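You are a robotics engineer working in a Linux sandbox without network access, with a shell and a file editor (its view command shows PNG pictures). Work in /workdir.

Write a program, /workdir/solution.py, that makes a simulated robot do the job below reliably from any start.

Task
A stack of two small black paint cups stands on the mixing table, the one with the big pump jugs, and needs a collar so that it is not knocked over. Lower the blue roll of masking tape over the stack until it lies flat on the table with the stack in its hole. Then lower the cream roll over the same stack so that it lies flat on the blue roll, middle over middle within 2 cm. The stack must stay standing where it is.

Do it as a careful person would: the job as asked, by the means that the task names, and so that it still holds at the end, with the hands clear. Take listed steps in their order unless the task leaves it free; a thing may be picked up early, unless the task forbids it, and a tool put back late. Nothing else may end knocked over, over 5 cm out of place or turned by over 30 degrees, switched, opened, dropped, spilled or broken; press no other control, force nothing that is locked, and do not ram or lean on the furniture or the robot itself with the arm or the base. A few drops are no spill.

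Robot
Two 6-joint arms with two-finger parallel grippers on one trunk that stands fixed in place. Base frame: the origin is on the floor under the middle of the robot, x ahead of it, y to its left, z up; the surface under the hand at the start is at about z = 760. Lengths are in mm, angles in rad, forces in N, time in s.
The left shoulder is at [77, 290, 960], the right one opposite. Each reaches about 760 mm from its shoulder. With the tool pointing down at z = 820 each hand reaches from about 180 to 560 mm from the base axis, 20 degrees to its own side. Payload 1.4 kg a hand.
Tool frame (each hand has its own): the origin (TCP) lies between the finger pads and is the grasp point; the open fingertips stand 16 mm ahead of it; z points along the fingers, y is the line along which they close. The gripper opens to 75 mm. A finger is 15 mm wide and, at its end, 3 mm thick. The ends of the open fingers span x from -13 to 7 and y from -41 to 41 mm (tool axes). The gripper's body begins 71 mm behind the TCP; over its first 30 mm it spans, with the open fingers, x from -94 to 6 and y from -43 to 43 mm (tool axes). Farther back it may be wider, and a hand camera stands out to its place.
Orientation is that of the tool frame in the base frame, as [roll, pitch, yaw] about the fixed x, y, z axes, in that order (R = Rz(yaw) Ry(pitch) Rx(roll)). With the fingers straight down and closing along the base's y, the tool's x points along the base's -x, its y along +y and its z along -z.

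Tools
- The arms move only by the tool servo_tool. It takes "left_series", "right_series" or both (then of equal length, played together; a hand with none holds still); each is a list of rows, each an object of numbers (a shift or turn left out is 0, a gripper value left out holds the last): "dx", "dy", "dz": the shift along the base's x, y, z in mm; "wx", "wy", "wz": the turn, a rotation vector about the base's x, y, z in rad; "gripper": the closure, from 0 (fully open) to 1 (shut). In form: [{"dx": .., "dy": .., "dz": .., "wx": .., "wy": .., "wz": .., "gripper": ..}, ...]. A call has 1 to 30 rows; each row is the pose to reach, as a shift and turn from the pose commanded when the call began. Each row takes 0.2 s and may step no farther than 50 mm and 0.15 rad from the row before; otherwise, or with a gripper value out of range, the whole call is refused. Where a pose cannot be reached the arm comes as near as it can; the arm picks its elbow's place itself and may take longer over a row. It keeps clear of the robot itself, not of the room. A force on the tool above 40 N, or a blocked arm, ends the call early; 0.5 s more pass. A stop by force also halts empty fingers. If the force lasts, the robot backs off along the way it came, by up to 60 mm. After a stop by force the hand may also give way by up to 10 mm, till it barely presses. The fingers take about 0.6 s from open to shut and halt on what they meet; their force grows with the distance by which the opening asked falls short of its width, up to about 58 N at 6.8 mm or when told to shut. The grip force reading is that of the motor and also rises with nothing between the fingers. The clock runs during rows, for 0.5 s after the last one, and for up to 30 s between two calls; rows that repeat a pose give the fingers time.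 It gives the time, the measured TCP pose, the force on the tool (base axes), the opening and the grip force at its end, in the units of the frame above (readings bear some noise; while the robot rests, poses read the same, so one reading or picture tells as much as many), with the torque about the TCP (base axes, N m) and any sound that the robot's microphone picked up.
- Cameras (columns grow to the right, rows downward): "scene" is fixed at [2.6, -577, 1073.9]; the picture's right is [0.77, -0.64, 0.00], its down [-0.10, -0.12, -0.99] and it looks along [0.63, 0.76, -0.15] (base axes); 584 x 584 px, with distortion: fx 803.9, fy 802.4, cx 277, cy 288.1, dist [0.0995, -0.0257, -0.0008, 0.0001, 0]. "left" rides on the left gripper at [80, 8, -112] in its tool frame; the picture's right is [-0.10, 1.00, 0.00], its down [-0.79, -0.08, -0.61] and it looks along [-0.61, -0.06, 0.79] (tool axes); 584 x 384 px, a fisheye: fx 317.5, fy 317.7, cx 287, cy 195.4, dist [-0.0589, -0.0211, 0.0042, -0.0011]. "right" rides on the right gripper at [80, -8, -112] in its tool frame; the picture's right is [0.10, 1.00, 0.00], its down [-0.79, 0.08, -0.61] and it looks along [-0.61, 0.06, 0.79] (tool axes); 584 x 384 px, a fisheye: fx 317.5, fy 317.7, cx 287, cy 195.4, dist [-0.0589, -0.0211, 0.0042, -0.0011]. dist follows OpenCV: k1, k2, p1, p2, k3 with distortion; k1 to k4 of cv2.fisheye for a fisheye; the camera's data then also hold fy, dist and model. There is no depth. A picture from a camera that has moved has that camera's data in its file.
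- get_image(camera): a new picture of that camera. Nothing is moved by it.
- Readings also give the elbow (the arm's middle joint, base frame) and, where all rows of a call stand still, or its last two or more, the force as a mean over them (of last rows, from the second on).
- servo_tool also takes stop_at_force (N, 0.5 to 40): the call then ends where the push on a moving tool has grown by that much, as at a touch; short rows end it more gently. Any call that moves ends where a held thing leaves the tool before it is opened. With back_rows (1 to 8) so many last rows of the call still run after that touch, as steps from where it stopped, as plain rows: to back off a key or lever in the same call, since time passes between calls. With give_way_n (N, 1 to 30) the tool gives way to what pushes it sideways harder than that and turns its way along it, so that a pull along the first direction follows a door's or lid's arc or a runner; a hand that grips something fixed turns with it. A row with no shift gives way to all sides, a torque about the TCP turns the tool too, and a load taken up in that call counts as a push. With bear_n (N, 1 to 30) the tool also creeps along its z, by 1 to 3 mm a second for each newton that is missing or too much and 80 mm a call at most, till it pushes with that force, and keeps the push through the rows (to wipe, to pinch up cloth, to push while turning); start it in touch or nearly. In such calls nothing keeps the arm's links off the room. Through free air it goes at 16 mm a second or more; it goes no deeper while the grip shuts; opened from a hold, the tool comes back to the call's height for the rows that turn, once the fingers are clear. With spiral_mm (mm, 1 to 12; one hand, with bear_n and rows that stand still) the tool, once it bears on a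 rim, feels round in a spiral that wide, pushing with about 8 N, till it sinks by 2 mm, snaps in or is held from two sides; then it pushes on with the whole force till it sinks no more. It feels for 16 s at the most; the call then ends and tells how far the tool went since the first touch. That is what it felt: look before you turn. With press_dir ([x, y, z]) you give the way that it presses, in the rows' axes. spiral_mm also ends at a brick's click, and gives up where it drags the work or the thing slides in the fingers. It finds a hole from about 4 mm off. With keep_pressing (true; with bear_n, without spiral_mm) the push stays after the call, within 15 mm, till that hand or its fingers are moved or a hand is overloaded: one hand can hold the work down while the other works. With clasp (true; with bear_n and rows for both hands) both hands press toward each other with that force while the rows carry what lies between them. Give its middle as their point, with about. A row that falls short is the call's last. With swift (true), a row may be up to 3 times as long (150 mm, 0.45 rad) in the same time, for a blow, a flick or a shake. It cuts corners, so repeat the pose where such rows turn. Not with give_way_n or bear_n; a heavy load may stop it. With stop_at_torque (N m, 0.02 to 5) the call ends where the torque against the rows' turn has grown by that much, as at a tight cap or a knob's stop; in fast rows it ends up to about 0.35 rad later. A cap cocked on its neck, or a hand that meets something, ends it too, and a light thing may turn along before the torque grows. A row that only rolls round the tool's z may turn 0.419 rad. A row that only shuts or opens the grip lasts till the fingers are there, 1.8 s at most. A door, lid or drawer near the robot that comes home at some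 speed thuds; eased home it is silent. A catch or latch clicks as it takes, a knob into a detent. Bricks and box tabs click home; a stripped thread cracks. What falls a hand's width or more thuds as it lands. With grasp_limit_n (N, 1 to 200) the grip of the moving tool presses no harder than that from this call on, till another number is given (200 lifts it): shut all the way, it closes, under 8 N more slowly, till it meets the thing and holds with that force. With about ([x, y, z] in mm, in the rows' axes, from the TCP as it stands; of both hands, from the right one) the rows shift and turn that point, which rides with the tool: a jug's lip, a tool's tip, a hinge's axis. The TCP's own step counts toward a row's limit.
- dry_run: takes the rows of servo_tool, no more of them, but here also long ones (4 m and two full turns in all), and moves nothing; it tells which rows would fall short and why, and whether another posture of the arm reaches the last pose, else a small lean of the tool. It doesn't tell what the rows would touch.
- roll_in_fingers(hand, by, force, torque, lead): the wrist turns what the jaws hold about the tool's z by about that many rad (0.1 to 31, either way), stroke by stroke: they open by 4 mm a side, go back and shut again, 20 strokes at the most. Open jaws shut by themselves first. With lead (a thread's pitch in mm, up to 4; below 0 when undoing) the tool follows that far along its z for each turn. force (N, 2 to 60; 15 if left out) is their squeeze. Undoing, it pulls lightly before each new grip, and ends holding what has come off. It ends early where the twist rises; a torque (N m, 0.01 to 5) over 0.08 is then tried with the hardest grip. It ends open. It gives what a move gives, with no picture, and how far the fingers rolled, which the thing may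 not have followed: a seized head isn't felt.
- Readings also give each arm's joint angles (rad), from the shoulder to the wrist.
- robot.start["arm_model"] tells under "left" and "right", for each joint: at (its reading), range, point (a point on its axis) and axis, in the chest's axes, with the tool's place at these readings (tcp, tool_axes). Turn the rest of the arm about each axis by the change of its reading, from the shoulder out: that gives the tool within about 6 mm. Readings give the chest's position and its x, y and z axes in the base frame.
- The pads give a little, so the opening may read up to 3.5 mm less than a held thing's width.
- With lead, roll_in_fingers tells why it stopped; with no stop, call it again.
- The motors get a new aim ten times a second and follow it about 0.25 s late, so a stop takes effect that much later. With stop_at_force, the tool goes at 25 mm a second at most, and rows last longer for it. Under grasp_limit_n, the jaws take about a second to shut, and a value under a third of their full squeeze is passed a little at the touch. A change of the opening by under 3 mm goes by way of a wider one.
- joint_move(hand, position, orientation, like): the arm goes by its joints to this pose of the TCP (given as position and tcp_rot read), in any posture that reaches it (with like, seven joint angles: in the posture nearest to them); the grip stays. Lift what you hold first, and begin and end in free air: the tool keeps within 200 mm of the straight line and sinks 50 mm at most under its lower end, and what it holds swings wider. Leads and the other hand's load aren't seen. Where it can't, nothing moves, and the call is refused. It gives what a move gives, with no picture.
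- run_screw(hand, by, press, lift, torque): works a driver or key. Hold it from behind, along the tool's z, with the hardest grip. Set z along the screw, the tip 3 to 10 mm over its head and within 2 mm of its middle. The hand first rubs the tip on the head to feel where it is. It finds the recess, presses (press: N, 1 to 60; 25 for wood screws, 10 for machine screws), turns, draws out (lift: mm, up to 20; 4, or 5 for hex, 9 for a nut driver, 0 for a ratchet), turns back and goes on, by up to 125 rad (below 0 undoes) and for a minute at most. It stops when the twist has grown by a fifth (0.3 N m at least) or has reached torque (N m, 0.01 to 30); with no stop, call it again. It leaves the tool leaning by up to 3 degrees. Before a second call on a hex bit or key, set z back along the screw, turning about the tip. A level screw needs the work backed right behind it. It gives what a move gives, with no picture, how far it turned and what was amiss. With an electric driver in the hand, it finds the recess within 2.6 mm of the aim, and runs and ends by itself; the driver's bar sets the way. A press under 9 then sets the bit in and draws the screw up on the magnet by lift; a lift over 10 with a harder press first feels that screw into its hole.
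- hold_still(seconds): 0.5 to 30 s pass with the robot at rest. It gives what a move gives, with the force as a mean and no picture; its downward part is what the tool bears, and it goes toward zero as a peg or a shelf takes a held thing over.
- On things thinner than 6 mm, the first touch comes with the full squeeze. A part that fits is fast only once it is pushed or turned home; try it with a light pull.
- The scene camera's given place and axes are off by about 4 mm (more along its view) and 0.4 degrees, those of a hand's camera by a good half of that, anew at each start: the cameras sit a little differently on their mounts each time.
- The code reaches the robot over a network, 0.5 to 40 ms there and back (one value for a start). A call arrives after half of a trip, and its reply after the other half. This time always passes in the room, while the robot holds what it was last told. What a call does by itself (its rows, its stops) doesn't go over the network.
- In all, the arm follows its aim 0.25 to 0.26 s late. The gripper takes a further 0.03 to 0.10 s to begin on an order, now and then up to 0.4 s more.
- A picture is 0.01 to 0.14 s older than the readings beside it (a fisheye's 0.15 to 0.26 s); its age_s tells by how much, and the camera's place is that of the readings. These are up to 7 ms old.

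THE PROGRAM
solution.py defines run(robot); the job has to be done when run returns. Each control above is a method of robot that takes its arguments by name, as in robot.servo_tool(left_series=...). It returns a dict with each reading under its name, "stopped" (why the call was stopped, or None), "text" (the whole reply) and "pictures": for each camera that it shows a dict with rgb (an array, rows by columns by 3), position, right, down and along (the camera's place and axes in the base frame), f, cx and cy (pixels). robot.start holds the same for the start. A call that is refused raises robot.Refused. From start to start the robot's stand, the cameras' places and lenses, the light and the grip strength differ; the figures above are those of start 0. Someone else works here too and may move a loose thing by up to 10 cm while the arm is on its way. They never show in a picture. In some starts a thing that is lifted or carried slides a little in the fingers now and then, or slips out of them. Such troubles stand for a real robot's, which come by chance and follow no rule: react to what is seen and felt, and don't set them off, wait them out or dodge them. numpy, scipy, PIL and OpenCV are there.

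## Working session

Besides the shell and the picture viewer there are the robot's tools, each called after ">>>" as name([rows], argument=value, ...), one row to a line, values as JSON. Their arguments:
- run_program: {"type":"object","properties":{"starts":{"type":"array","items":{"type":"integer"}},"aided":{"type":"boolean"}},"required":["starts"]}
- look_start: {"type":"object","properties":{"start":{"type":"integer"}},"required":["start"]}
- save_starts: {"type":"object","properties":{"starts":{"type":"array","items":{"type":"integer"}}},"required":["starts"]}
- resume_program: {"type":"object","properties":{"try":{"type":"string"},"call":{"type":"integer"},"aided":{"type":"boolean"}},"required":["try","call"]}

Start 0 reads:
t: 0.0
left_position: [303.1, 141.1, 965.2]
left_tcp_rot: [3.138, 0.003, 3.138]
left_wrist_force: [0.1, -0.1, -0.5]
left_moment: [0.02, 0.0, 0.01]
left_grip_width: 75.1
left_gripper_force: 0.0
left_joint angles: [0.508, 0.213, 0.0, 1.648, 1.279, 1.576, 0.506]
left_elbow: [126.9, 262.8, 1216.2]
right_position: [301.7, -142.3, 965.5]
right_tcp_rot: [3.131, 0.002, -3.141]
right_wrist_force: [-0.3, -0.1, -1.2]
right_moment: [0.01, 0.0, -0.03]
right_grip_width: 74.8
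right_gripper_force: 0.2
right_joint angles: [0.501, 0.202, 0.0, 1.658, 1.274, 1.562, 0.501]
right_elbow: [122.8, -266.1, 1220.4]
chest position: [-0.0, -0.1, 959.9]
chest axes: [[1.0, -0.0002, 0.0], [0.0002, 1.0, 0.0], [0.0, 0.0, 1.0]]
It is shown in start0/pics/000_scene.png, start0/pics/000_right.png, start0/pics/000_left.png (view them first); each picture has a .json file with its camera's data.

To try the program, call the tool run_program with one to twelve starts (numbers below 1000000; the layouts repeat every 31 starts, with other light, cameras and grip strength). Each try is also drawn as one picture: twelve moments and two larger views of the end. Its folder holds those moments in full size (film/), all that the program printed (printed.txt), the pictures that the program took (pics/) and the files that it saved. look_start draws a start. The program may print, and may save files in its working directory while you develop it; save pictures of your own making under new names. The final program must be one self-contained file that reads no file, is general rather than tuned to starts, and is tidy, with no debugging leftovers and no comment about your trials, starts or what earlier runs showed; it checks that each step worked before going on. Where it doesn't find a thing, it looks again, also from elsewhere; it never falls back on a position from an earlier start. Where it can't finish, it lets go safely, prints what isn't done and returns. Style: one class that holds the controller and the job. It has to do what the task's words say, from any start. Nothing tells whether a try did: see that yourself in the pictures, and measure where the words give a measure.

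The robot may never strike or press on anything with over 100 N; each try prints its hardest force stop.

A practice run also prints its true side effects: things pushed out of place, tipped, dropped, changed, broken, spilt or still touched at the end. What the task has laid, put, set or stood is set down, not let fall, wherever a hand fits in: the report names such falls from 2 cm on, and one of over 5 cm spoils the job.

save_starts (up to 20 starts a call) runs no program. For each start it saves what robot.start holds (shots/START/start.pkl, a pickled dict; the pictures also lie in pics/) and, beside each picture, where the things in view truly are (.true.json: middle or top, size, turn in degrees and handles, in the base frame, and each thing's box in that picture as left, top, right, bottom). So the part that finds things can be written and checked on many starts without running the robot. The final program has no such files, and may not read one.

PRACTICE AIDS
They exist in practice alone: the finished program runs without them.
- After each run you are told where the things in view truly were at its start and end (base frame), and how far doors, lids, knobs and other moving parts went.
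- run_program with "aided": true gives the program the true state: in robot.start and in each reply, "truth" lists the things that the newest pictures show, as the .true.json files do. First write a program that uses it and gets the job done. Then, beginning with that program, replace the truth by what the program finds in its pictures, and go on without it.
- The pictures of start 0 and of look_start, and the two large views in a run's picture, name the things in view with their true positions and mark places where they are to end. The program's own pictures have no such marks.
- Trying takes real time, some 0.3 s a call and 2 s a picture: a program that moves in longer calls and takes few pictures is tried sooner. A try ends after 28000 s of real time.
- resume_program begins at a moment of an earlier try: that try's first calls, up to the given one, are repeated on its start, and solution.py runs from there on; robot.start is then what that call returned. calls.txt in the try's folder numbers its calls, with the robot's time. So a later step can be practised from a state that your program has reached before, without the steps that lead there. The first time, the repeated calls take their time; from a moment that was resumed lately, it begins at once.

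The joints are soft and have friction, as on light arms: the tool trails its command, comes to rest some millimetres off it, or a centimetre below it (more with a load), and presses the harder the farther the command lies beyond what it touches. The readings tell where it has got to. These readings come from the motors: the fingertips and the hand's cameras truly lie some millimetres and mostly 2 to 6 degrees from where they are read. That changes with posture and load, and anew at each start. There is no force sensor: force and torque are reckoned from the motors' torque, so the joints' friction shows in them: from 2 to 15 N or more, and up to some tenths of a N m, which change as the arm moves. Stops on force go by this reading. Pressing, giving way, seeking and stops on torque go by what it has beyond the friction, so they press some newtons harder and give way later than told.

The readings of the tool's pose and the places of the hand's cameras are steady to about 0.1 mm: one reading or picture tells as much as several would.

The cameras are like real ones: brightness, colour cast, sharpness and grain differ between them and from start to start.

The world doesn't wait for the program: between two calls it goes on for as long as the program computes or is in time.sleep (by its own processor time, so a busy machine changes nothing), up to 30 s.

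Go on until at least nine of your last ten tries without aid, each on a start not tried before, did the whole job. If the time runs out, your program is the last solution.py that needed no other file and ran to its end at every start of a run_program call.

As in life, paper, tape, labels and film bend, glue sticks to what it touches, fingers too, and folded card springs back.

```bash
cd /workdir; ls -laR . | head -50; cat start0/pics/*.json; nproc; free -g; python3 -c "import cv2, numpy, scipy; print(cv2.__version__, numpy.__version__, scipy.__version__)"; pip list 2>/dev/null
```

```text
.:
total 16
drwxr-xr-x  4 agent agent 4096 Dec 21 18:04 .
drwxr-xr-x 22 root  root  4096 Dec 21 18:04 ..
drwxr-xr-x  2 agent agent 4096 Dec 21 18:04 pics
drwxr-xr-x  3 agent agent 4096 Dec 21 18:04 start0

./pics:
total 8
drwxr-xr-x 2 agent agent 4096 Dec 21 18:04 .
drwxr-xr-x 4 agent agent 4096 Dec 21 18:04 ..

./start0:
total 12
drwxr-xr-x 3 agent agent 4096 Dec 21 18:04 .
drwxr-xr-x 4 agent agent 4096 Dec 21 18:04 ..
drwxr-xr-x 2 agent agent 4096 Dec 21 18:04 pics

./start0/pics:
total 1052
drwxr-xr-x 2 agent agent   4096 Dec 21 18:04 .
drwxr-xr-x 3 agent agent   4096 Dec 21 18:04 ..
-rw-r--r-- 1 agent agent    275 Jan  1  1970 000_left.json
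-rw-r--r-- 1 agent agent 301338 Jan  1  1970 000_left.png
-rw-r--r-- 1 agent agent    273 Jan  1  1970 000_right.json
-rw-r--r-- 1 agent agent 304878 Jan  1  1970 000_right.png
-rw-r--r-- 1 agent agent    274 Jan  1  1970 000_scene.json
-rw-r--r-- 1 agent agent 445462 Jan  1  1970 000_scene.png
{"position": [223.6, 148.2, 1075.9], "right": [0.1002, 0.9949, 0.0024], "down": [0.7836, -0.0804, 0.6161], "along": [0.6132, -0.0598, -0.7877], "f": 317.5, "cx": 287.0, "cy": 195.4, "fy": 317.7, "dist": [-0.0589, -0.0211, 0.0042, -0.0011], "model": "fisheye", "age_s": 0.204}{"position": [221.2, -151.9, 1078.0], "right": [-0.0975, 0.9952, 0.008], "down": [0.7854, 0.072, 0.6148], "along": [0.6113, 0.0662, -0.7886], "f": 317.5, "cx": 287.0, "cy": 195.4, "fy": 317.7, "dist": [-0.0589, -0.0211, 0.0042, -0.0011], "model": "fisheye", "age_s": 0.236}{"position": [2.6, -577.0, 1073.9], "right": [0.7693, -0.6389, 0.0], "down": [-0.0977, -0.1176, -0.9882], "along": [0.6314, 0.7603, -0.1529], "f": 803.9, "cx": 277.0, "cy": 288.1, "fy": 802.4, "dist": [0.0995, -0.0257, -0.0008, 0.0001, 0], "model": "radial", "age_s": 0.124}2
               total        used        free      shared  buff/cache   available
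Mem:               3           0           3           0           0           3
Swap:              0           0           0
4.12.0 2.3.5 1.16.1
```

View /workdir/start0/pics/000_scene.png

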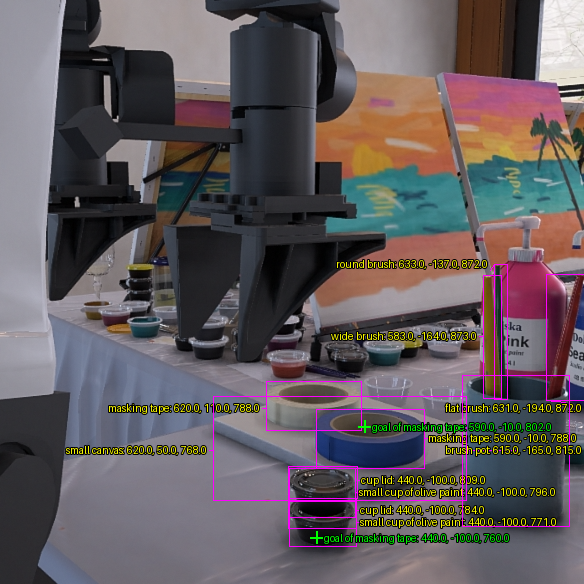

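View /workdir/start0/pics/000_right.png

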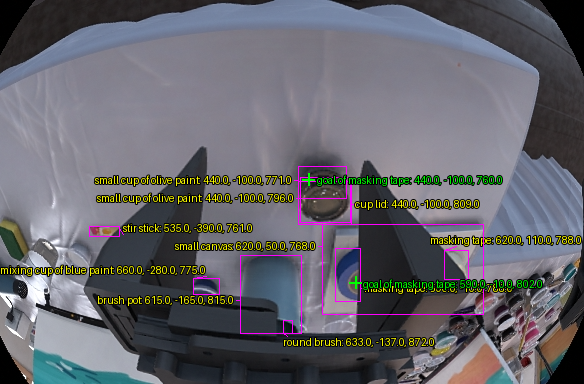

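View /workdir/start0/pics/000_left.png

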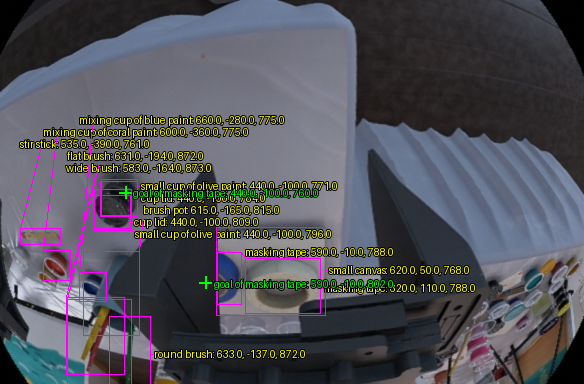

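>>> save_starts(starts=[0,1,2,3,4,5,6,7,8,9,10,11,12,13,14,15,16,17,18,19])

```text
shots/0: start.pkl, pics/000_scene.true.json, pics/000_right.true.json, pics/000_left.true.json
shots/1: start.pkl, pics/000_scene.true.json, pics/000_right.true.json, pics/000_left.true.json
shots/2: start.pkl, pics/000_scene.true.json, pics/000_right.true.json, pics/000_left.true.json
shots/3: start.pkl, pics/000_scene.true.json, pics/000_right.true.json, pics/000_left.true.json
shots/4: start.pkl, pics/000_scene.true.json, pics/000_right.true.json, pics/000_left.true.json
shots/5: start.pkl, pics/000_scene.true.json, pics/000_right.true.json, pics/000_left.true.json
shots/6: start.pkl, pics/000_scene.true.json, pics/000_right.true.json, pics/000_left.true.json
shots/7: start.pkl, pics/000_scene.true.json, pics/000_right.true.json, pics/000_left.true.json
shots/8: start.pkl, pics/000_scene.true.json, pics/000_right.true.json, pics/000_left.true.json
shots/9: start.pkl, pics/000_scene.true.json, pics/000_right.true.json, pics/000_left.true.json
shots/10: start.pkl, pics/000_scene.true.json, pics/000_right.true.json, pics/000_left.true.json
shots/11: start.pkl, pics/000_scene.true.json, pics/000_right.true.json, pics/000_left.true.json
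shots/12: start.pkl, pics/000_scene.true.json, pics/000_right.true.json, pics/000_left.true.json
shots/13: start.pkl, pics/000_scene.true.json, pics/000_right.true.json, pics/000_left.true.json
shots/14: start.pkl, pics/000_scene.true.json, pics/000_right.true.json, pics/000_left.true.json
shots/15: start.pkl, pics/000_scene.true.json, pics/000_right.true.json, pics/000_left.true.json
shots/16: start.pkl, pics/000_scene.true.json, pics/000_right.true.json, pics/000_left.true.json
shots/17: start.pkl, pics/000_scene.true.json, pics/000_right.true.json, pics/000_left.true.json
shots/18: start.pkl, pics/000_scene.true.json, pics/000_right.true.json, pics/000_left.true.json
shots/19: start.pkl, pics/000_scene.true.json, pics/000_right.true.json, pics/000_left.true.json
```

>>> look_start(start=1)

```text
t: 0.0
left_position: [265.0, 60.5, 965.8]
left_tcp_rot: [-3.135, -0.002, 3.136]
left_wrist_force: [-1.3, 0.5, -1.2]
left_moment: [-0.02, -0.02, -0.01]
left_grip_width: 75.3
left_gripper_force: 0.1
left_joint angles: [0.763, 0.279, 0.0, 1.562, 1.297, 1.564, 0.757]
left_elbow: [127.7, 235.4, 1215.3]
right_position: [346.7, -187.0, 965.0]
right_tcp_rot: [3.137, -0.004, 3.142]
right_wrist_force: [-0.1, -0.1, -0.5]
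right_moment: [0.01, -0.04, 0.02]
right_grip_width: 75.1
right_gripper_force: 0.1
right_joint angles: [0.326, 0.298, 0.0, 1.541, 1.304, 1.564, 0.325]
right_elbow: [151.3, -268.9, 1216.2]
chest position: [-0.1, 0.1, 960.1]
chest axes: [[1.0, -0.0002, 0.0], [0.0002, 1.0, 0.0], [0.0, 0.0, 1.0]]
pictures: runs/002_start1/pics/000_scene.png, runs/002_start1/pics/000_right.png, runs/002_start1/pics/000_left.png
```

```bash
cd /workdir; ls shots/0 shots/0/pics; python3 -c "
import json,pickle,pprint
for c in ['scene','right','left']:
    print(c); print(open(f'shots/0/pics/000_{c}.true.json').read())
d=pickle.load(open('shots/0/start.pkl','rb'))
for k,v in d.items():
    if k=='pictures':
        for c,p in v.items(): print(c,{kk:(vv if kk!='rgb' else vv.shape) for kk,vv in p.items()})
    else: print(k,':',v)
"
```

```text
shots/0:
pics
start.pkl

shots/0/pics:
000_left.json
000_left.png
000_left.true.json
000_right.json
000_right.png
000_right.true.json
000_scene.json
000_scene.png
000_scene.true.json
scene
{"time_s": 0.0, "things": [{"name": "masking tape", "centre": [590.0, -10.0, 788.0], "size": [112.0, 112.0, 25.0], "yaw": -90.0, "tilt": 0, "foot_top_z": [776.0, 801.0], "box": [316, 409, 424, 468]}, {"name": "mixing table", "top": [665.0, -531.0, 760.0], "size": [1418.0, 790.0], "yaw": -90.0}, {"name": "masking tape", "centre": [620.0, 110.0, 788.0], "size": [112.0, 112.0, 25.0], "yaw": -90.0, "tilt": 0, "foot_top_z": [776.0, 801.0], "box": [266, 381, 361, 430]}, {"name": "cup lid", "centre": [440.0, -100.0, 809.0], "size": [58.0, 58.0, 2.0], "yaw": -90.0, "tilt": 0, "foot_top_z": [808.0, 810.0], "box": [288, 466, 357, 498]}, {"name": "small cup of olive paint", "centre": [440.0, -100.0, 796.0], "size": [51.0, 48.0, 23.0], "yaw": -90.0, "tilt": 0, "foot_top_z": [785.0,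 808.0], "box": [289, 468, 355, 517]}, {"name": "cup lid", "centre": [440.0, -100.0, 784.0], "size": [58.0, 58.0, 2.0], "yaw": -90.0, "tilt": 0, "foot_top_z": [783.0, 785.0], "box": [288, 498, 356, 528]}, {"name": "small cup of olive paint", "centre": [440.0, -100.0, 771.0], "size": [51.0, 48.0, 23.0], "yaw": -90.0, "tilt": 0, "foot_top_z": [760.0, 783.0], "box": [289, 501, 356, 546]}, {"name": "wide brush", "centre": [583.0, -164.0, 873.0], "size": [210.0, 15.0, 13.0], "yaw": -2.0, "tilt": 82, "foot_top_z": [768.0, 977.0], "box": [483, 275, 501, 398]}, {"name": "round brush", "centre": [633.0, -137.0, 872.0], "size": [210.0, 11.0, 10.0], "yaw": -122.0, "tilt": 81, "foot_top_z": [768.0, 977.0], "box": [494, 264, 507, 399]}, {"name": "flat brush", "centre": [631.0, -194.0, 872.0], "size": [210.0, 13.0, 11.0], "yaw": 119.0, "tilt": 81, "foot_top_z": [768.0, 977.0], "box": [546, 274, 585, 400]}, {"name": "brush pot", "centre": [615.0, -165.0, 815.0], "size": [86.0, 86.0, 110.0], "yaw": -90.0, "tilt": 0, "foot_top_z": [760.0, 870.0], "box": [462, 375, 569, 526]}, {"name": "small canvas", "centre": [620.0, 50.0, 768.0], "size": [200.0, 250.0, 16.0], "yaw": 0.0, "tilt": 0, "foot_top_z": [760.0, 776.0], "box": [213, 396, 466, 500]}, {"name": "stir stick", "centre": [535.0, -390.0, 761.0], "size": [150.0, 18.0, 2.0], "yaw": -88.0, "tilt": 0, "foot_top_z": [760.0, 762.0]}, {"name": "mixing cup of coral paint", "centre": [600.0, -360.0, 775.0], "size": [58.0, 55.0, 29.0], "yaw": 67.0, "tilt": 0, "foot_top_z": [760.0, 789.0]}, {"name": "mixing cup of blue paint", "centre": [660.0, -280.0, 775.0], "size": [58.0, 55.0, 29.0], "yaw": -12.0, "tilt": 0, "foot_top_z": [760.0, 789.0]}]}
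right
{"time_s": 0.0, "things": [{"name": "masking tape", "centre": [590.0, -10.0, 788.0], "size": [112.0, 112.0, 25.0], "yaw": -90.0, "tilt": 0, "foot_top_z": [776.0, 801.0], "box": [335, 248, 360, 301]}, {"name": "mixing table", "top": [665.0, -531.0, 760.0], "size": [1418.0, 790.0], "yaw": -90.0}, {"name": "masking tape", "centre": [620.0, 110.0, 788.0], "size": [112.0, 112.0, 25.0], "yaw": -90.0, "tilt": 0, "foot_top_z": [776.0, 801.0], "box": [444, 250, 468, 279]}, {"name": "cup lid", "centre": [440.0, -100.0, 809.0], "size": [58.0, 58.0, 2.0], "yaw": -90.0, "tilt": 0, "foot_top_z": [808.0, 810.0], "box": [298, 181, 351, 224]}, {"name": "small cup of olive paint", "centre": [440.0, -100.0, 796.0], "size": [51.0, 48.0, 23.0], "yaw": -90.0, "tilt": 0, "foot_top_z": [785.0, 808.0], "box": [300, 177, 350, 222]}, {"name": "cup lid", "centre": [440.0, -100.0, 784.0], "size": [58.0, 58.0, 2.0], "yaw": -90.0, "tilt": 0, "foot_top_z": [783.0, 785.0]}, {"name": "small cup of olive paint", "centre": [440.0, -100.0, 771.0], "size": [51.0, 48.0, 23.0], "yaw": -90.0, "tilt": 0, "foot_top_z": [760.0, 783.0], "box": [298, 166, 346, 198]}, {"name": "wide brush", "centre": [583.0, -164.0, 873.0], "size": [210.0, 15.0, 13.0], "yaw": -2.0, "tilt": 82, "foot_top_z": [768.0, 977.0]}, {"name": "round brush", "centre": [633.0, -137.0, 872.0], "size": [210.0, 11.0, 10.0], "yaw": -122.0, "tilt": 81, "foot_top_z": [768.0, 977.0], "box": [283, 320, 292, 333]}, {"name": "flat brush", "centre": [631.0, -194.0, 872.0], "size": [210.0, 13.0, 11.0], "yaw": 119.0, "tilt": 81, "foot_top_z": [768.0, 977.0]}, {"name": "brush pot", "centre": [615.0, -165.0, 815.0], "size": [86.0, 86.0, 110.0], "yaw": -90.0, "tilt": 0, "foot_top_z": [760.0, 870.0], "box": [240, 255, 301, 333]}, {"name": "small canvas", "centre":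 [620.0, 50.0, 768.0], "size": [200.0, 250.0, 16.0], "yaw": 0.0, "tilt": 0, "foot_top_z": [760.0, 776.0], "box": [322, 224, 483, 314]}, {"name": "stir stick", "centre": [535.0, -390.0, 761.0], "size": [150.0, 18.0, 2.0], "yaw": -88.0, "tilt": 0, "foot_top_z": [760.0, 762.0], "box": [89, 226, 119, 236]}, {"name": "mixing cup of coral paint", "centre": [600.0, -360.0, 775.0], "size": [58.0, 55.0, 29.0], "yaw": 67.0, "tilt": 0, "foot_top_z": [760.0, 789.0]}, {"name": "mixing cup of blue paint", "centre": [660.0, -280.0, 775.0], "size": [58.0, 55.0, 29.0], "yaw": -12.0, "tilt": 0, "foot_top_z": [760.0, 789.0], "box": [193, 278, 219, 294]}]}
left
{"time_s": 0.0, "things": [{"name": "masking tape", "centre": [590.0, -10.0, 788.0], "size": [112.0, 112.0, 25.0], "yaw": -90.0, "tilt": 0, "foot_top_z": [776.0, 801.0], "box": [217, 252, 241, 304]}, {"name": "mixing table", "top": [665.0, -531.0, 760.0], "size": [1418.0, 790.0], "yaw": -90.0}, {"name": "masking tape", "centre": [620.0, 110.0, 788.0], "size": [112.0, 112.0, 25.0], "yaw": -90.0, "tilt": 0, "foot_top_z": [776.0, 801.0], "box": [245, 258, 320, 313]}, {"name": "cup lid", "centre": [440.0, -100.0, 809.0], "size": [58.0, 58.0, 2.0], "yaw": -90.0, "tilt": 0, "foot_top_z": [808.0, 810.0], "box": [94, 195, 130, 230]}, {"name": "small cup of olive paint", "centre": [440.0, -100.0, 796.0], "size": [51.0, 48.0, 23.0], "yaw": -90.0, "tilt": 0, "foot_top_z": [785.0, 808.0], "box": [94, 189, 131, 228]}, {"name": "cup lid", "centre": [440.0, -100.0, 784.0], "size": [58.0, 58.0, 2.0], "yaw": -90.0, "tilt": 0, "foot_top_z": [783.0, 785.0], "box": [100, 181, 137, 216]}, {"name": "small cup of olive paint", "centre": [440.0, -100.0, 771.0], "size": [51.0, 48.0, 23.0], "yaw": -90.0, "tilt": 0, "foot_top_z": [760.0, 783.0], "box": [101, 179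, 137, 215]}, {"name": "wide brush", "centre": [583.0, -164.0, 873.0], "size": [210.0, 15.0, 13.0], "yaw": -2.0, "tilt": 82, "foot_top_z": [768.0, 977.0], "box": [66, 297, 124, 374]}, {"name": "round brush", "centre": [633.0, -137.0, 872.0], "size": [210.0, 11.0, 10.0], "yaw": -122.0, "tilt": 81, "foot_top_z": [768.0, 977.0], "box": [109, 316, 150, 391]}, {"name": "flat brush", "centre": [631.0, -194.0, 872.0], "size": [210.0, 13.0, 11.0], "yaw": 119.0, "tilt": 81, "foot_top_z": [768.0, 977.0], "box": [67, 299, 131, 387]}, {"name": "brush pot", "centre": [615.0, -165.0, 815.0], "size": [86.0, 86.0, 110.0], "yaw": -90.0, "tilt": 0, "foot_top_z": [760.0, 870.0], "box": [83, 251, 139, 335]}, {"name": "small canvas", "centre": [620.0, 50.0, 768.0], "size": [200.0, 250.0, 16.0], "yaw": 0.0, "tilt": 0, "foot_top_z": [760.0, 776.0], "box": [216, 227, 325, 315]}, {"name": "stir stick", "centre": [535.0, -390.0, 761.0], "size": [150.0, 18.0, 2.0], "yaw": -88.0, "tilt": 0, "foot_top_z": [760.0, 762.0], "box": [20, 228, 60, 244]}, {"name": "mixing cup of coral paint", "centre": [600.0, -360.0, 775.0], "size": [58.0, 55.0, 29.0], "yaw": 67.0, "tilt": 0, "foot_top_z": [760.0, 789.0], "box": [43, 250, 70, 280]}, {"name": "mixing cup of blue paint", "centre": [660.0, -280.0, 775.0], "size": [58.0, 55.0, 29.0], "yaw": -12.0, "tilt": 0, "foot_top_z": [760.0, 789.0], "box": [79, 272, 106, 301]}]}
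stopped : None
text : t: 0.0
left_position: [303.1, 141.1, 965.2]
left_tcp_rot: [3.138, 0.003, 3.138]
left_wrist_force: [0.1, -0.1, -0.5]
left_moment: [0.02, 0.0, 0.01]
left_grip_width: 75.1
left_gripper_force: 0.0
left_joint angles: [0.508, 0.213, 0.0, 1.648, 1.279, 1.576, 0.506]
left_elbow: [126.9, 262.8, 1216.2]
right_position: [301.7, -142.3, 965.5]
right_tcp_rot: [3.131, 0.002, -3.141]
right_wrist_force: [-0.3, -0.1, -1.2]
right_moment: [0.01, 0.0, -0.03]
right_grip_width: 74.8
right_gripper_force: 0.2
right_joint angles: [0.501, 0.202, 0.0, 1.658, 1.274, 1.562, 0.501]
right_elbow: [122.8, -266.1, 1220.4]
chest position: [-0.0, -0.1, 959.9]
chest axes: [[1.0, -0.0002, 0.0], [0.0002, 1.0, 0.0], [0.0, 0.0, 1.0]]
t : 0.0
left_position : [303.1, 141.1, 965.2]
left_tcp_rot : [3.138, 0.003, 3.138]
left_wrist_force : [0.1, -0.1, -0.5]
left_moment : [0.02, 0.0, 0.01]
left_grip_width : 75.1
left_gripper_force : 0.0
left_joint angles : [0.508, 0.213, 0.0, 1.648, 1.279, 1.576, 0.506]
left_elbow : [126.9, 262.8, 1216.2]
right_position : [301.7, -142.3, 965.5]
right_tcp_rot : [3.131, 0.002, -3.141]
right_wrist_force : [-0.3, -0.1, -1.2]
right_moment : [0.01, 0.0, -0.03]
right_grip_width : 74.8
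right_gripper_force : 0.2
right_joint angles : [0.501, 0.202, 0.0, 1.658, 1.274, 1.562, 0.501]
right_elbow : [122.8, -266.1, 1220.4]
chest position : [-0.0, -0.1, 959.9]
chest axes : [[1.0, -0.0002, 0.0], [0.0002, 1.0, 0.0], [0.0, 0.0, 1.0]]
scene {'position': array([   2.6, -577. , 1073.9]), 'right': array([ 0.7693, -0.6389,  0.    ]), 'down': array([-0.0977, -0.1176, -0.9882]), 'along': array([ 0.6314,  0.7603, -0.1529]), 'f': 803.9, 'cx': 277.0, 'cy': 288.1, 'fy': 802.4, 'dist': array([ 0.0995, -0.0257, -0.0008,  0.0001,  0.    ]), 'model': 'radial', 'age_s': 0.124, 'rgb': (584, 584, 3)}
right {'position': array([ 221.2, -151.9, 1078. ]), 'right': array([-0.0975,  0.9952,  0.008 ]), 'down': array([0.7854, 0.072 , 0.6148]), 'along': array([ 0.6113,  0.0662, -0.7886]), 'f': 317.5, 'cx': 287.0, 'cy': 195.4, 'fy': 317.7, 'dist': array([-0.0589, -0.0211,  0.0042, -0.0011]), 'model': 'fisheye', 'age_s': 0.236, 'rgb': (384, 584, 3)}
left {'position': array([ 223.6,  148.2, 1075.9]), 'right': array([0.1002, 0.9949, 0.0024]), 'down': array([ 0.7836, -0.0804,  0.6161]), 'along': array([ 0.6132, -0.0598, -0.7877]), 'f': 317.5, 'cx': 287.0, 'cy': 195.4, 'fy': 317.7, 'dist': array([-0.0589, -0.0211,  0.0042, -0.0011]), 'model': 'fisheye', 'age_s': 0.204, 'rgb': (384, 584, 3)}
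arm_model : {'left': {'at': [0.50841, 0.21241, 0.0, 1.64759, 1.28002, 1.57551, 0.50545], 'range': [[-2.58309, 3.01942], [-1.53589, 2.05949], [0.0, 0.0], [0.03491, 3.05433], [-1.53589, 1.53589], [0.03491, 3.10669], [-2.05949, 2.05949]], 'point': [[60.0, 300.0, -40.9], [77.5, 290.2, 0.0], [77.5, 290.2, 0.0], [126.1, 263.2, 258.1], [346.1, 140.5, 245.7], [380.8, 121.2, 171.8], [346.4, 140.6, 136.4]], 'axis': [[0.0, 0.0, -1.0], [0.4868, 0.8735, 0.0], [0.0, 0.0, 0.0], [0.4868, 0.8735, 0.0], [0.4868, 0.8735, 0.0], [0.8735, -0.4868, 0.0017], [-0.0038, -0.0034, 1.0]], 'slides': [False, False, False, False, False, False, False], 'tcp': [302.9, 141.2, 5.3], 'tool_axes': [[-1.0, 0.0029, -0.0038], [0.0029, 1.0, 0.0034], [0.0038, 0.0034, -1.0]]}, 'right': {'at': [0.50039, 0.20281, 0.0, 1.65894, 1.27409, 1.56294, 0.50021], 'range': [[-2.58309, 3.01942], [-1.53589, 2.05949], [0.0, 0.0], [0.03491, 3.05433], [-1.53589, 1.53589], [0.03491, 3.10669], [-2.05949, 2.05949]], 'point': [[60.0, -300.0, -40.9], [77.5, -290.4, 0.0], [77.5, -290.4, 0.0], [124.2, -264.9, 258.6], [345.2, -144.0, 245.8], [380.3, -124.9, 172.0], [345.7, -143.5, 136.5]], 'axis': [[0.0, 0.0, 1.0], [-0.4798, 0.8774, 0.0], [0.0, 0.0, 0.0], [-0.4798, 0.8774, 0.0], [-0.4798, 0.8774, 0.0], [-0.8774, -0.4798, -0.0057], [0.0012, 0.0097, -1.0]], 'slides': [False, False, False, False, False, False, False], 'tcp': [301.8, -142.2, 5.4], 'tool_axes': [[-1.0, -0.0002, -0.0012], [-0.0002, 1.0, 0.0097], [0.0012, 0.0097, -1.0]]}}
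```

View /workdir/runs/002_start1/pics/000_scene.png

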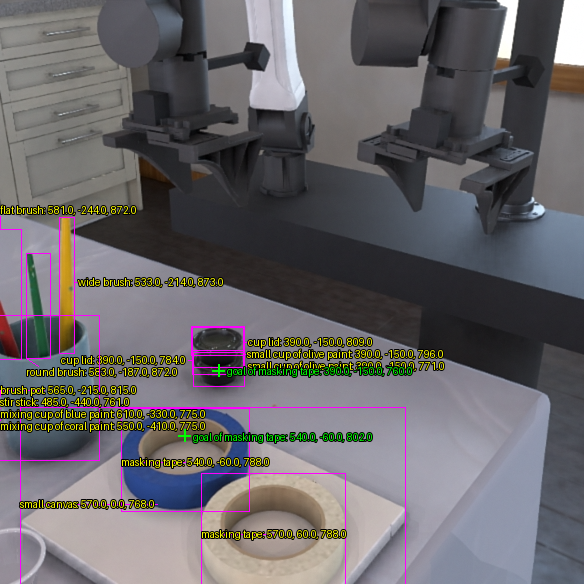

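>>> save_starts(starts=[20,21,22,23,24,25,26,27,28,29,30,31,32,33,34,35,36,37,38,39])

```text
shots/20: start.pkl, pics/000_scene.true.json, pics/000_right.true.json, pics/000_left.true.json
shots/21: start.pkl, pics/000_scene.true.json, pics/000_right.true.json, pics/000_left.true.json
shots/22: start.pkl, pics/000_scene.true.json, pics/000_right.true.json, pics/000_left.true.json
shots/23: start.pkl, pics/000_scene.true.json, pics/000_right.true.json, pics/000_left.true.json
shots/24: start.pkl, pics/000_scene.true.json, pics/000_right.true.json, pics/000_left.true.json
shots/25: start.pkl, pics/000_scene.true.json, pics/000_right.true.json, pics/000_left.true.json
shots/26: start.pkl, pics/000_scene.true.json, pics/000_right.true.json, pics/000_left.true.json
shots/27: start.pkl, pics/000_scene.true.json, pics/000_right.true.json, pics/000_left.true.json
shots/28: start.pkl, pics/000_scene.true.json, pics/000_right.true.json, pics/000_left.true.json
shots/29: start.pkl, pics/000_scene.true.json, pics/000_right.true.json, pics/000_left.true.json
shots/30: start.pkl, pics/000_scene.true.json, pics/000_right.true.json, pics/000_left.true.json
shots/31: start.pkl, pics/000_scene.true.json, pics/000_right.true.json, pics/000_left.true.json
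shots/32: start.pkl, pics/000_scene.true.json, pics/000_right.true.json, pics/000_left.true.json
shots/33: start.pkl, pics/000_scene.true.json, pics/000_right.true.json, pics/000_left.true.json
shots/34: start.pkl, pics/000_scene.true.json, pics/000_right.true.json, pics/000_left.true.json
shots/35: start.pkl, pics/000_scene.true.json, pics/000_right.true.json, pics/000_left.true.json
shots/36: start.pkl, pics/000_scene.true.json, pics/000_right.true.json, pics/000_left.true.json
shots/37: start.pkl, pics/000_scene.true.json, pics/000_right.true.json, pics/000_left.true.json
shots/38: start.pkl, pics/000_scene.true.json, pics/000_right.true.json, pics/000_left.true.json
shots/39: start.pkl, pics/000_scene.true.json, pics/000_right.true.json, pics/000_left.true.json
```

```bash
cd /workdir; mkdir -p dev; cat > dev/summ.py <<'E'
import json,pickle,numpy as np,glob,os
for s in range(40):
    if not os.path.exists(f'shots/{s}'): continue
    d=pickle.load(open(f'shots/{s}/start.pkl','rb'))
    th={}
    seen=[]
    for c in ['scene','right','left']:
        for t in json.load(open(f'shots/{s}/pics/000_{c}.true.json'))['things']:
            k=(t['name'],tuple(t.get('centre',t.get('top'))))
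            th[k]=t
    out=[]
    for (n,c),t in th.items():
        if n in('masking tape','brush pot','small canvas','mixing table') or (n=='cup lid' and c[2]>t['foot_top_z'][0]-5 and c[2]==max(cc[2] for nn,cc in th if nn=='cup lid')):
            out.append(f"{n[:7]}{[int(x) for x in c]}"+(f"{t['size']}" if n=='masking tape' and t['size']!=[112,112,25] else '')+(f"y{t['yaw']:.0f}" if n in('small canvas','mixing table') else ''))
    p=d['pictures']['scene']
    print(s,' '.join(out))
    print('    L',d['left_position'],'R',d['right_position'],'cam',p['position'],p['along'],p['f'],p['rgb'].shape, d['pictures']['left']['f'], d['pictures']['left']['model'])
E
python3 dev/summ.py
```

```text
0 masking[590, -10, 788] mixing [665, -531, 760]y-90 masking[620, 110, 788] cup lid[440, -100, 809] brush p[615, -165, 815] small c[620, 50, 768]y0
    L [303.1, 141.1, 965.2] R [301.7, -142.3, 965.5] cam [   2.6 -577.  1073.9] [ 0.6314  0.7603 -0.1529] 803.9 (584, 584, 3) 317.5 fisheye
1 masking[540, -60, 788] mixing [615, -581, 760]y-90 masking[570, 60, 788] cup lid[390, -150, 809] brush p[565, -215, 815] small c[570, 0, 768]y0
    L [265.0, 60.5, 965.8] R [346.7, -187.0, 965.0] cam [ 944.8  343.7 1231.6] [-0.7187 -0.5338 -0.4456] 779.4 (584, 584, 3) 317.5 fisheye
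2 masking[540, -10, 788] mixing [615, -531, 760]y-90 masking[570, 110, 788] cup lid[390, -100, 809] brush p[565, -165, 815] small c[570, 50, 768]y0
    L [300.2, 144.9, 1010.0] R [314.7, -113.1, 965.6] cam [1316.6 -441.6 1280.4] [-0.8418  0.4131 -0.3475] 803.9 (584, 584, 3) 317.5 fisheye
3 masking[590, -10, 788] mixing [665, -531, 760]y-90 masking[620, 110, 788] cup lid[440, -100, 809] brush p[615, -165, 815] small c[620, 50, 768]y0
    L [300.2, 142.5, 1018.5] R [317.4, -104.2, 965.6] cam [1119.7  184.5 1197.2] [-0.8869 -0.2214 -0.4054] 782.0 (584, 584, 3) 317.5 fisheye
4 masking[540, -60, 788] mixing [615, -581, 760]y-90 masking[570, 60, 788] cup lid[390, -150, 809] brush p[565, -215, 815] small c[570, 0, 768]y0
    L [309.7, 123.1, 965.6] R [299.0, -147.0, 965.1] cam [ 124.  -681.3 1128.6] [ 0.3076  0.9205 -0.241 ] 782.5 (584, 584, 3) 317.5 fisheye
5 masking[540, -10, 788] mixing [615, -531, 760]y-90 masking[570, 110, 788] cup lid[390, -100, 809] brush p[565, -165, 815] small c[570, 50, 768]y0
    L [317.3, 100.2, 966.2] R [313.1, -112.3, 965.6] cam [1099.3  194.7 1078.1] [-0.9384 -0.2527 -0.2359] 803.9 (584, 584, 3) 317.5 fisheye
6 masking[590, -10, 788] mixing [665, -531, 760]y-90 masking[620, 110, 788] cup lid[440, -100, 809] brush p[615, -165, 815] small c[620, 50, 768]y0
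    L [255.5, 93.5, 1001.6] R [309.4, -126.1, 965.5] cam [1149.8  -58.8 1123.8] [-0.9451  0.1233 -0.3027] 803.9 (584, 584, 3) 317.5 fisheye
7 masking[540, -60, 788] mixing [615, -581, 760]y-90 masking[570, 60, 788] cup lid[390, -150, 809] brush p[565, -215, 815] small c[570, 0, 768]y0
    L [257.0, 91.0, 1006.9] R [330.0, -215.0, 965.4] cam [1007.6  219.4 1231.6] [-0.8188 -0.3433 -0.4601] 752.6 (584, 584, 3) 317.5 fisheye
8 masking[540, -10, 788] mixing [615, -531, 760]y-90 masking[570, 110, 788] cup lid[390, -100, 809] brush p[565, -165, 815] small c[570, 50, 768]y0
    L [295.2, 157.2, 1014.3] R [305.4, -136.2, 966.2] cam [1092.6  104.7 1133.4] [-0.9367 -0.1058 -0.3339] 803.9 (584, 584, 3) 317.5 fisheye
9 masking[590, -10, 788] mixing [665, -531, 760]y-90 masking[620, 110, 788] cup lid[440, -100, 809] brush p[615, -165, 815] small c[620, 50, 768]y0
    L [252.4, 106.9, 1020.8] R [369.0, -199.2, 965.2] cam [1108.3  246.1 1100.5] [-0.8983 -0.342  -0.2759] 799.3 (584, 584, 3) 317.5 fisheye
10 masking[540, -60, 788] mixing [615, -581, 760]y-90 masking[570, 60, 788] cup lid[390, -150, 809] brush p[565, -215, 815] small c[570, 0, 768]y0
    L [264.1, 68.4, 996.8] R [338.6, -201.8, 965.4] cam [1074.3   70.9 1171.9] [-0.9143 -0.1403 -0.3801] 769.6 (584, 584, 3) 317.5 fisheye
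11 masking[540, -10, 788] mixing [615, -531, 760]y-90 masking[570, 110, 788] cup lid[390, -100, 809] brush p[565, -165, 815] small c[570, 50, 768]y0
    L [317.2, 98.9, 965.7] R [303.0, -137.0, 985.8] cam [ 134.6  697.9 1080.7] [ 0.4011 -0.8961 -0.1902] 803.9 (584, 584, 3) 317.5 fisheye
12 masking[590, -10, 788] mixing [665, -531, 760]y-90 masking[620, 110, 788] cup lid[440, -100, 809] brush p[615, -165, 815] small c[620, 50, 768]y0
    L [307.2, 131.6, 965.2] R [310.4, -118.8, 965.5] cam [1327.1  505.  1353.3] [-0.7938 -0.4522 -0.4068] 803.9 (584, 584, 3) 317.5 fisheye
13 masking[540, -60, 788] mixing [615, -581, 760]y-90 masking[570, 60, 788] cup lid[390, -150, 809] small c[570, 0, 768]y0 brush p[565, -215, 815]
    L [323.9, 85.4, 965.3] R [302.3, -139.1, 1013.2] cam [ -20.5  950.7 1240. ] [ 0.3463 -0.8996 -0.2663] 803.9 (584, 584, 3) 317.5 fisheye
14 masking[540, -10, 788] mixing [615, -531, 760]y-90 masking[570, 110, 788] cup lid[390, -100, 809] brush p[565, -165, 815] small c[570, 50, 768]y0
    L [302.8, 138.3, 964.7] R [347.4, -186.1, 965.2] cam [1112.2   13.2 1066.7] [-0.9747 -0.0351 -0.2208] 803.9 (584, 584, 3) 317.5 fisheye
15 masking[590, -10, 788] mixing [665, -531, 760]y-90 masking[620, 110, 788] cup lid[440, -100, 809] brush p[615, -165, 815] small c[620, 50, 768]y0
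    L [305.4, 131.9, 965.5] R [310.5, -120.9, 965.6] cam [1114.8  282.2 1078.5] [-0.8942 -0.3802 -0.2364] 803.9 (584, 584, 3) 317.5 fisheye
16 masking[540, -60, 788] mixing [615, -581, 760]y-90 masking[570, 60, 788] cup lid[390, -150, 809] brush p[565, -215, 815] small c[570, 0, 768]y0
    L [315.7, 106.1, 966.2] R [306.2, -132.0, 965.8] cam [1071.4   -5.3 1215.4] [-0.8981 -0.0194 -0.4394] 772.4 (584, 584, 3) 317.5 fisheye
17 masking[540, -10, 788] mixing [615, -531, 760]y-90 masking[570, 110, 788] cup lid[390, -100, 809] brush p[565, -165, 815] small c[570, 50, 768]y0
    L [257.9, 88.1, 999.2] R [301.7, -139.7, 965.4] cam [ 994.6  322.3 1224.7] [-0.7819 -0.4404 -0.4412] 771.3 (584, 584, 3) 317.5 fisheye
18 masking[590, -10, 788] mixing [665, -531, 760]y-90 masking[620, 110, 788] cup lid[440, -100, 809] brush p[615, -165, 815] small c[620, 50, 768]y0
    L [312.8, 113.3, 966.2] R [314.2, -109.4, 965.7] cam [ 219.7 -656.6 1155.5] [ 0.2372  0.9325 -0.2723] 761.3 (584, 584, 3) 317.5 fisheye
19 masking[540, -60, 788] mixing [615, -581, 760]y-90 masking[570, 60, 788] cup lid[390, -150, 809] brush p[565, -215, 815] small c[570, 0, 768]y0
    L [263.6, 76.5, 995.7] R [297.8, -146.0, 965.3] cam [1073.6   24.6 1206.7] [-0.9024 -0.0607 -0.4267] 771.6 (584, 584, 3) 317.5 fisheye
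20 masking[540, -10, 788] mixing [615, -531, 760]y-90 masking[570, 110, 788] cup lid[390, -100, 809] brush p[565, -165, 815] small c[570, 50, 768]y0
    L [295.1, 154.2, 1012.6] R [306.8, -126.5, 985.8] cam [ -93.8  983.2 1159.5] [ 0.4102 -0.8911 -0.1944] 803.9 (584, 584, 3) 317.5 fisheye
21 masking[540, -60, 788] mixing [615, -581, 760]y-90 masking[570, 60, 788] cup lid[390, -150, 809] brush p[565, -215, 815] small c[570, 0, 768]y0
    L [252.6, 101.9, 1016.5] R [344.3, -192.1, 965.4] cam [1090.3  -86.7 1141.4] [-0.9394  0.0814 -0.333 ] 795.1 (584, 584, 3) 317.5 fisheye
22 masking[540, -10, 788] mixing [615, -531, 760]y-90 masking[570, 110, 788] cup lid[390, -100, 809] brush p[565, -165, 815] small c[570, 50, 768]y0
    L [300.6, 142.6, 1013.3] R [258.6, -88.9, 997.1] cam [ 824.7  608.6 1115.7] [-0.5419 -0.797  -0.2667] 803.9 (584, 584, 3) 317.5 fisheye
23 masking[540, -10, 788] mixing [615, -531, 760]y-90 masking[570, 110, 788] cup lid[390, -100, 809] brush p[565, -165, 815] small c[570, 50, 768]y0
    L [300.2, 144.7, 965.1] R [304.1, -135.7, 1003.0] cam [1036.9 -274.3 1142.8] [-0.8546  0.4025 -0.3282] 803.9 (584, 584, 3) 317.5 fisheye
24 masking[540, -10, 788] mixing [615, -531, 760]y-90 masking[570, 110, 788] cup lid[390, -100, 809] brush p[565, -165, 815] small c[570, 50, 768]y0
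    L [303.7, 141.3, 990.4] R [299.5, -144.5, 1009.8] cam [  16.2  638.7 1076.6] [ 0.5386 -0.8237 -0.1775] 803.9 (584, 584, 3) 317.5 fisheye
25 masking[540, -10, 788] mixing [615, -531, 760]y-90 masking[570, 110, 788] cup lid[390, -100, 809] brush p[565, -165, 815] small c[570, 50, 768]y0
    L [298.2, 151.9, 965.4] R [344.8, -189.9, 965.2] cam [1083.3  -74.3 1175.3] [-0.9201  0.1003 -0.3785] 797.6 (584, 584, 3) 317.5 fisheye
26 masking[540, -10, 788] mixing [615, -531, 760]y-90 masking[570, 110, 788] cup lid[390, -100, 809] brush p[565, -165, 815] small c[570, 50, 768]y0
    L [257.9, 85.9, 995.6] R [300.3, -142.3, 964.7] cam [1049.9  218.3 1196.3] [-0.864  -0.2946 -0.4083] 770.3 (584, 584, 3) 317.5 fisheye
27 masking[540, -10, 788] mixing [615, -531, 760]y-90 masking[570, 110, 788] cup lid[390, -100, 809] brush p[565, -165, 815] small c[570, 50, 768]y0
    L [299.5, 149.7, 994.4] R [291.3, -161.9, 1025.5] cam [1030.8  303.1 1127.2] [-0.8586 -0.407  -0.3117] 793.7 (584, 584, 3) 317.5 fisheye
28 masking[540, -10, 788] mixing [615, -531, 760]y-90 masking[570, 110, 788] cup lid[390, -100, 809] brush p[565, -165, 815] small c[570, 50, 768]y0
    L [346.3, 186.5, 965.7] R [305.3, -132.1, 965.3] cam [1104.1  -71.4 1107. ] [-0.9495  0.1342 -0.2837] 803.9 (584, 584, 3) 317.5 fisheye
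29 masking[540, -10, 788] mixing [615, -531, 760]y-90 masking[570, 110, 788] cup lid[390, -100, 809] small c[570, 50, 768]y0 brush p[565, -165, 815]
    L [307.3, 126.6, 1001.5] R [260.4, -85.3, 995.6] cam [1077.   117.4 1210.7] [-0.8963 -0.123  -0.4262] 779.3 (584, 584, 3) 317.5 fisheye
30 masking[540, -10, 788] mixing [615, -531, 760]y-90 masking[570, 110, 788] cup lid[390, -100, 809] brush p[565, -165, 815] small c[570, 50, 768]y0
    L [257.3, 92.0, 1007.5] R [315.8, -111.2, 965.6] cam [1049.9 -264.2 1113.8] [-0.8762  0.389  -0.2843] 803.9 (584, 584, 3) 317.5 fisheye
31 masking[590, -10, 788] mixing [665, -531, 760]y-90 masking[620, 110, 788] cup lid[440, -100, 809] brush p[615, -165, 815] small c[620, 50, 768]y0
    L [304.9, 131.5, 965.6] R [304.5, -134.0, 1011.5] cam [1094.1  279.6 1152.6] [-0.8625 -0.3711 -0.3441] 792.3 (584, 584, 3) 317.5 fisheye
32 masking[540, -60, 788] mixing [615, -581, 760]y-90 masking[570, 60, 788] cup lid[390, -150, 809] brush p[565, -215, 815] small c[570, 0, 768]y0
    L [304.4, 130.1, 965.5] R [337.5, -203.2, 985.1] cam [1090.5  -77.4 1143.5] [-0.9395  0.0631 -0.3366] 792.7 (584, 584, 3) 317.5 fisheye
33 masking[540, -10, 788] mixing [615, -531, 760]y-90 masking[570, 110, 788] cup lid[390, -100, 809] brush p[565, -165, 815] small c[570, 50, 768]y0
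    L [305.7, 132.8, 965.5] R [312.9, -113.8, 965.7] cam [ 203.1 -665.  1168.2] [ 0.1895  0.9385 -0.2885] 741.2 (584, 584, 3) 317.5 fisheye
34 masking[590, -10, 788] mixing [665, -531, 760]y-90 masking[620, 110, 788] cup lid[440, -100, 809] brush p[615, -165, 815] small c[620, 50, 768]y0
    L [314.2, 115.2, 965.6] R [368.9, -193.9, 965.4] cam [1131.9 -147.7 1152.1] [-0.9204  0.1941 -0.3394] 803.9 (584, 584, 3) 317.5 fisheye
35 masking[540, -60, 788] mixing [615, -581, 760]y-90 masking[570, 60, 788] cup lid[390, -150, 809] brush p[565, -215, 815] small c[570, 0, 768]y0
    L [266.8, 54.5, 966.2] R [298.6, -148.3, 965.2] cam [ 100.7  640.8 1129. ] [ 0.4354 -0.8651 -0.249 ] 803.9 (584, 584, 3) 317.5 fisheye
36 masking[540, -10, 788] mixing [615, -531, 760]y-90 masking[570, 110, 788] cup lid[390, -100, 809] brush p[565, -165, 815] small c[570, 50, 768]y0
    L [259.1, 82.4, 1003.6] R [344.2, -191.8, 965.3] cam [1073.   -20.7 1213.5] [-0.8997  0.0242 -0.4357] 778.6 (584, 584, 3) 317.5 fisheye
37 masking[590, -10, 788] mixing [665, -531, 760]y-90 masking[620, 110, 788] cup lid[440, -100, 809] brush p[615, -165, 815] small c[620, 50, 768]y0
    L [315.6, 106.0, 966.0] R [303.3, -137.4, 965.1] cam [1445.8   57.3 1347.4] [-0.9099 -0.0299 -0.4137] 803.9 (584, 584, 3) 317.5 fisheye
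38 masking[540, -60, 788] mixing [615, -581, 760]y-90 masking[570, 60, 788] cup lid[390, -150, 809] small c[570, 0, 768]y0 brush p[565, -215, 815]
    L [320.4, 100.7, 965.8] R [299.1, -146.1, 1027.7] cam [1042.5 -172.7 1241.9] [-0.8541  0.2116 -0.4751] 803.9 (584, 584, 3) 317.5 fisheye
39 masking[540, -10, 788] mixing [615, -531, 760]y-90 masking[570, 110, 788] cup lid[390, -100, 809] brush p[565, -165, 815] small c[570, 50, 768]y0
    L [298.4, 151.7, 986.7] R [350.6, -181.9, 965.5] cam [1081.1  -37.1 1189.2] [-0.915   0.0487 -0.4005] 786.4 (584, 584, 3) 317.5 fisheye
```

```bash
cd /workdir; cat > dev/mont.py <<'E'
import pickle,numpy as np,cv2,sys
def mont(ims,cols,scale=1.0):
    ims=[cv2.resize(i,None,fx=scale,fy=scale,interpolation=cv2.INTER_AREA) for i in ims]
    h=max(i.shape[0] for i in ims);w=max(i.shape[1] for i in ims)
    rows=(len(ims)+cols-1)//cols
    o=np.zeros((rows*h,cols*w,3),np.uint8)
    for k,i in enumerate(ims):
        o[k//cols*h:k//cols*h+i.shape[0],k%cols*w:k%cols*w+i.shape[1]]=i
    return o
if __name__=='__main__':
    for cam,sc in(('scene',0.55),('right',0.66)):
        ims=[]
        for s in range(20):
            d=pickle.load(open(f'shots/{s}/start.pkl','rb'))
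            im=d['pictures'][cam]['rgb'][:,:,::-1].copy()
            cv2.putText(im,str(s),(10,40),0,1.2,(0,255,0),2)
            ims.append(im)
        cv2.imwrite(f'dev/m_{cam}.png',mont(ims,5 if cam=='scene' else 4,sc))
E
python3 dev/mont.py
```

```text
(no output)
```

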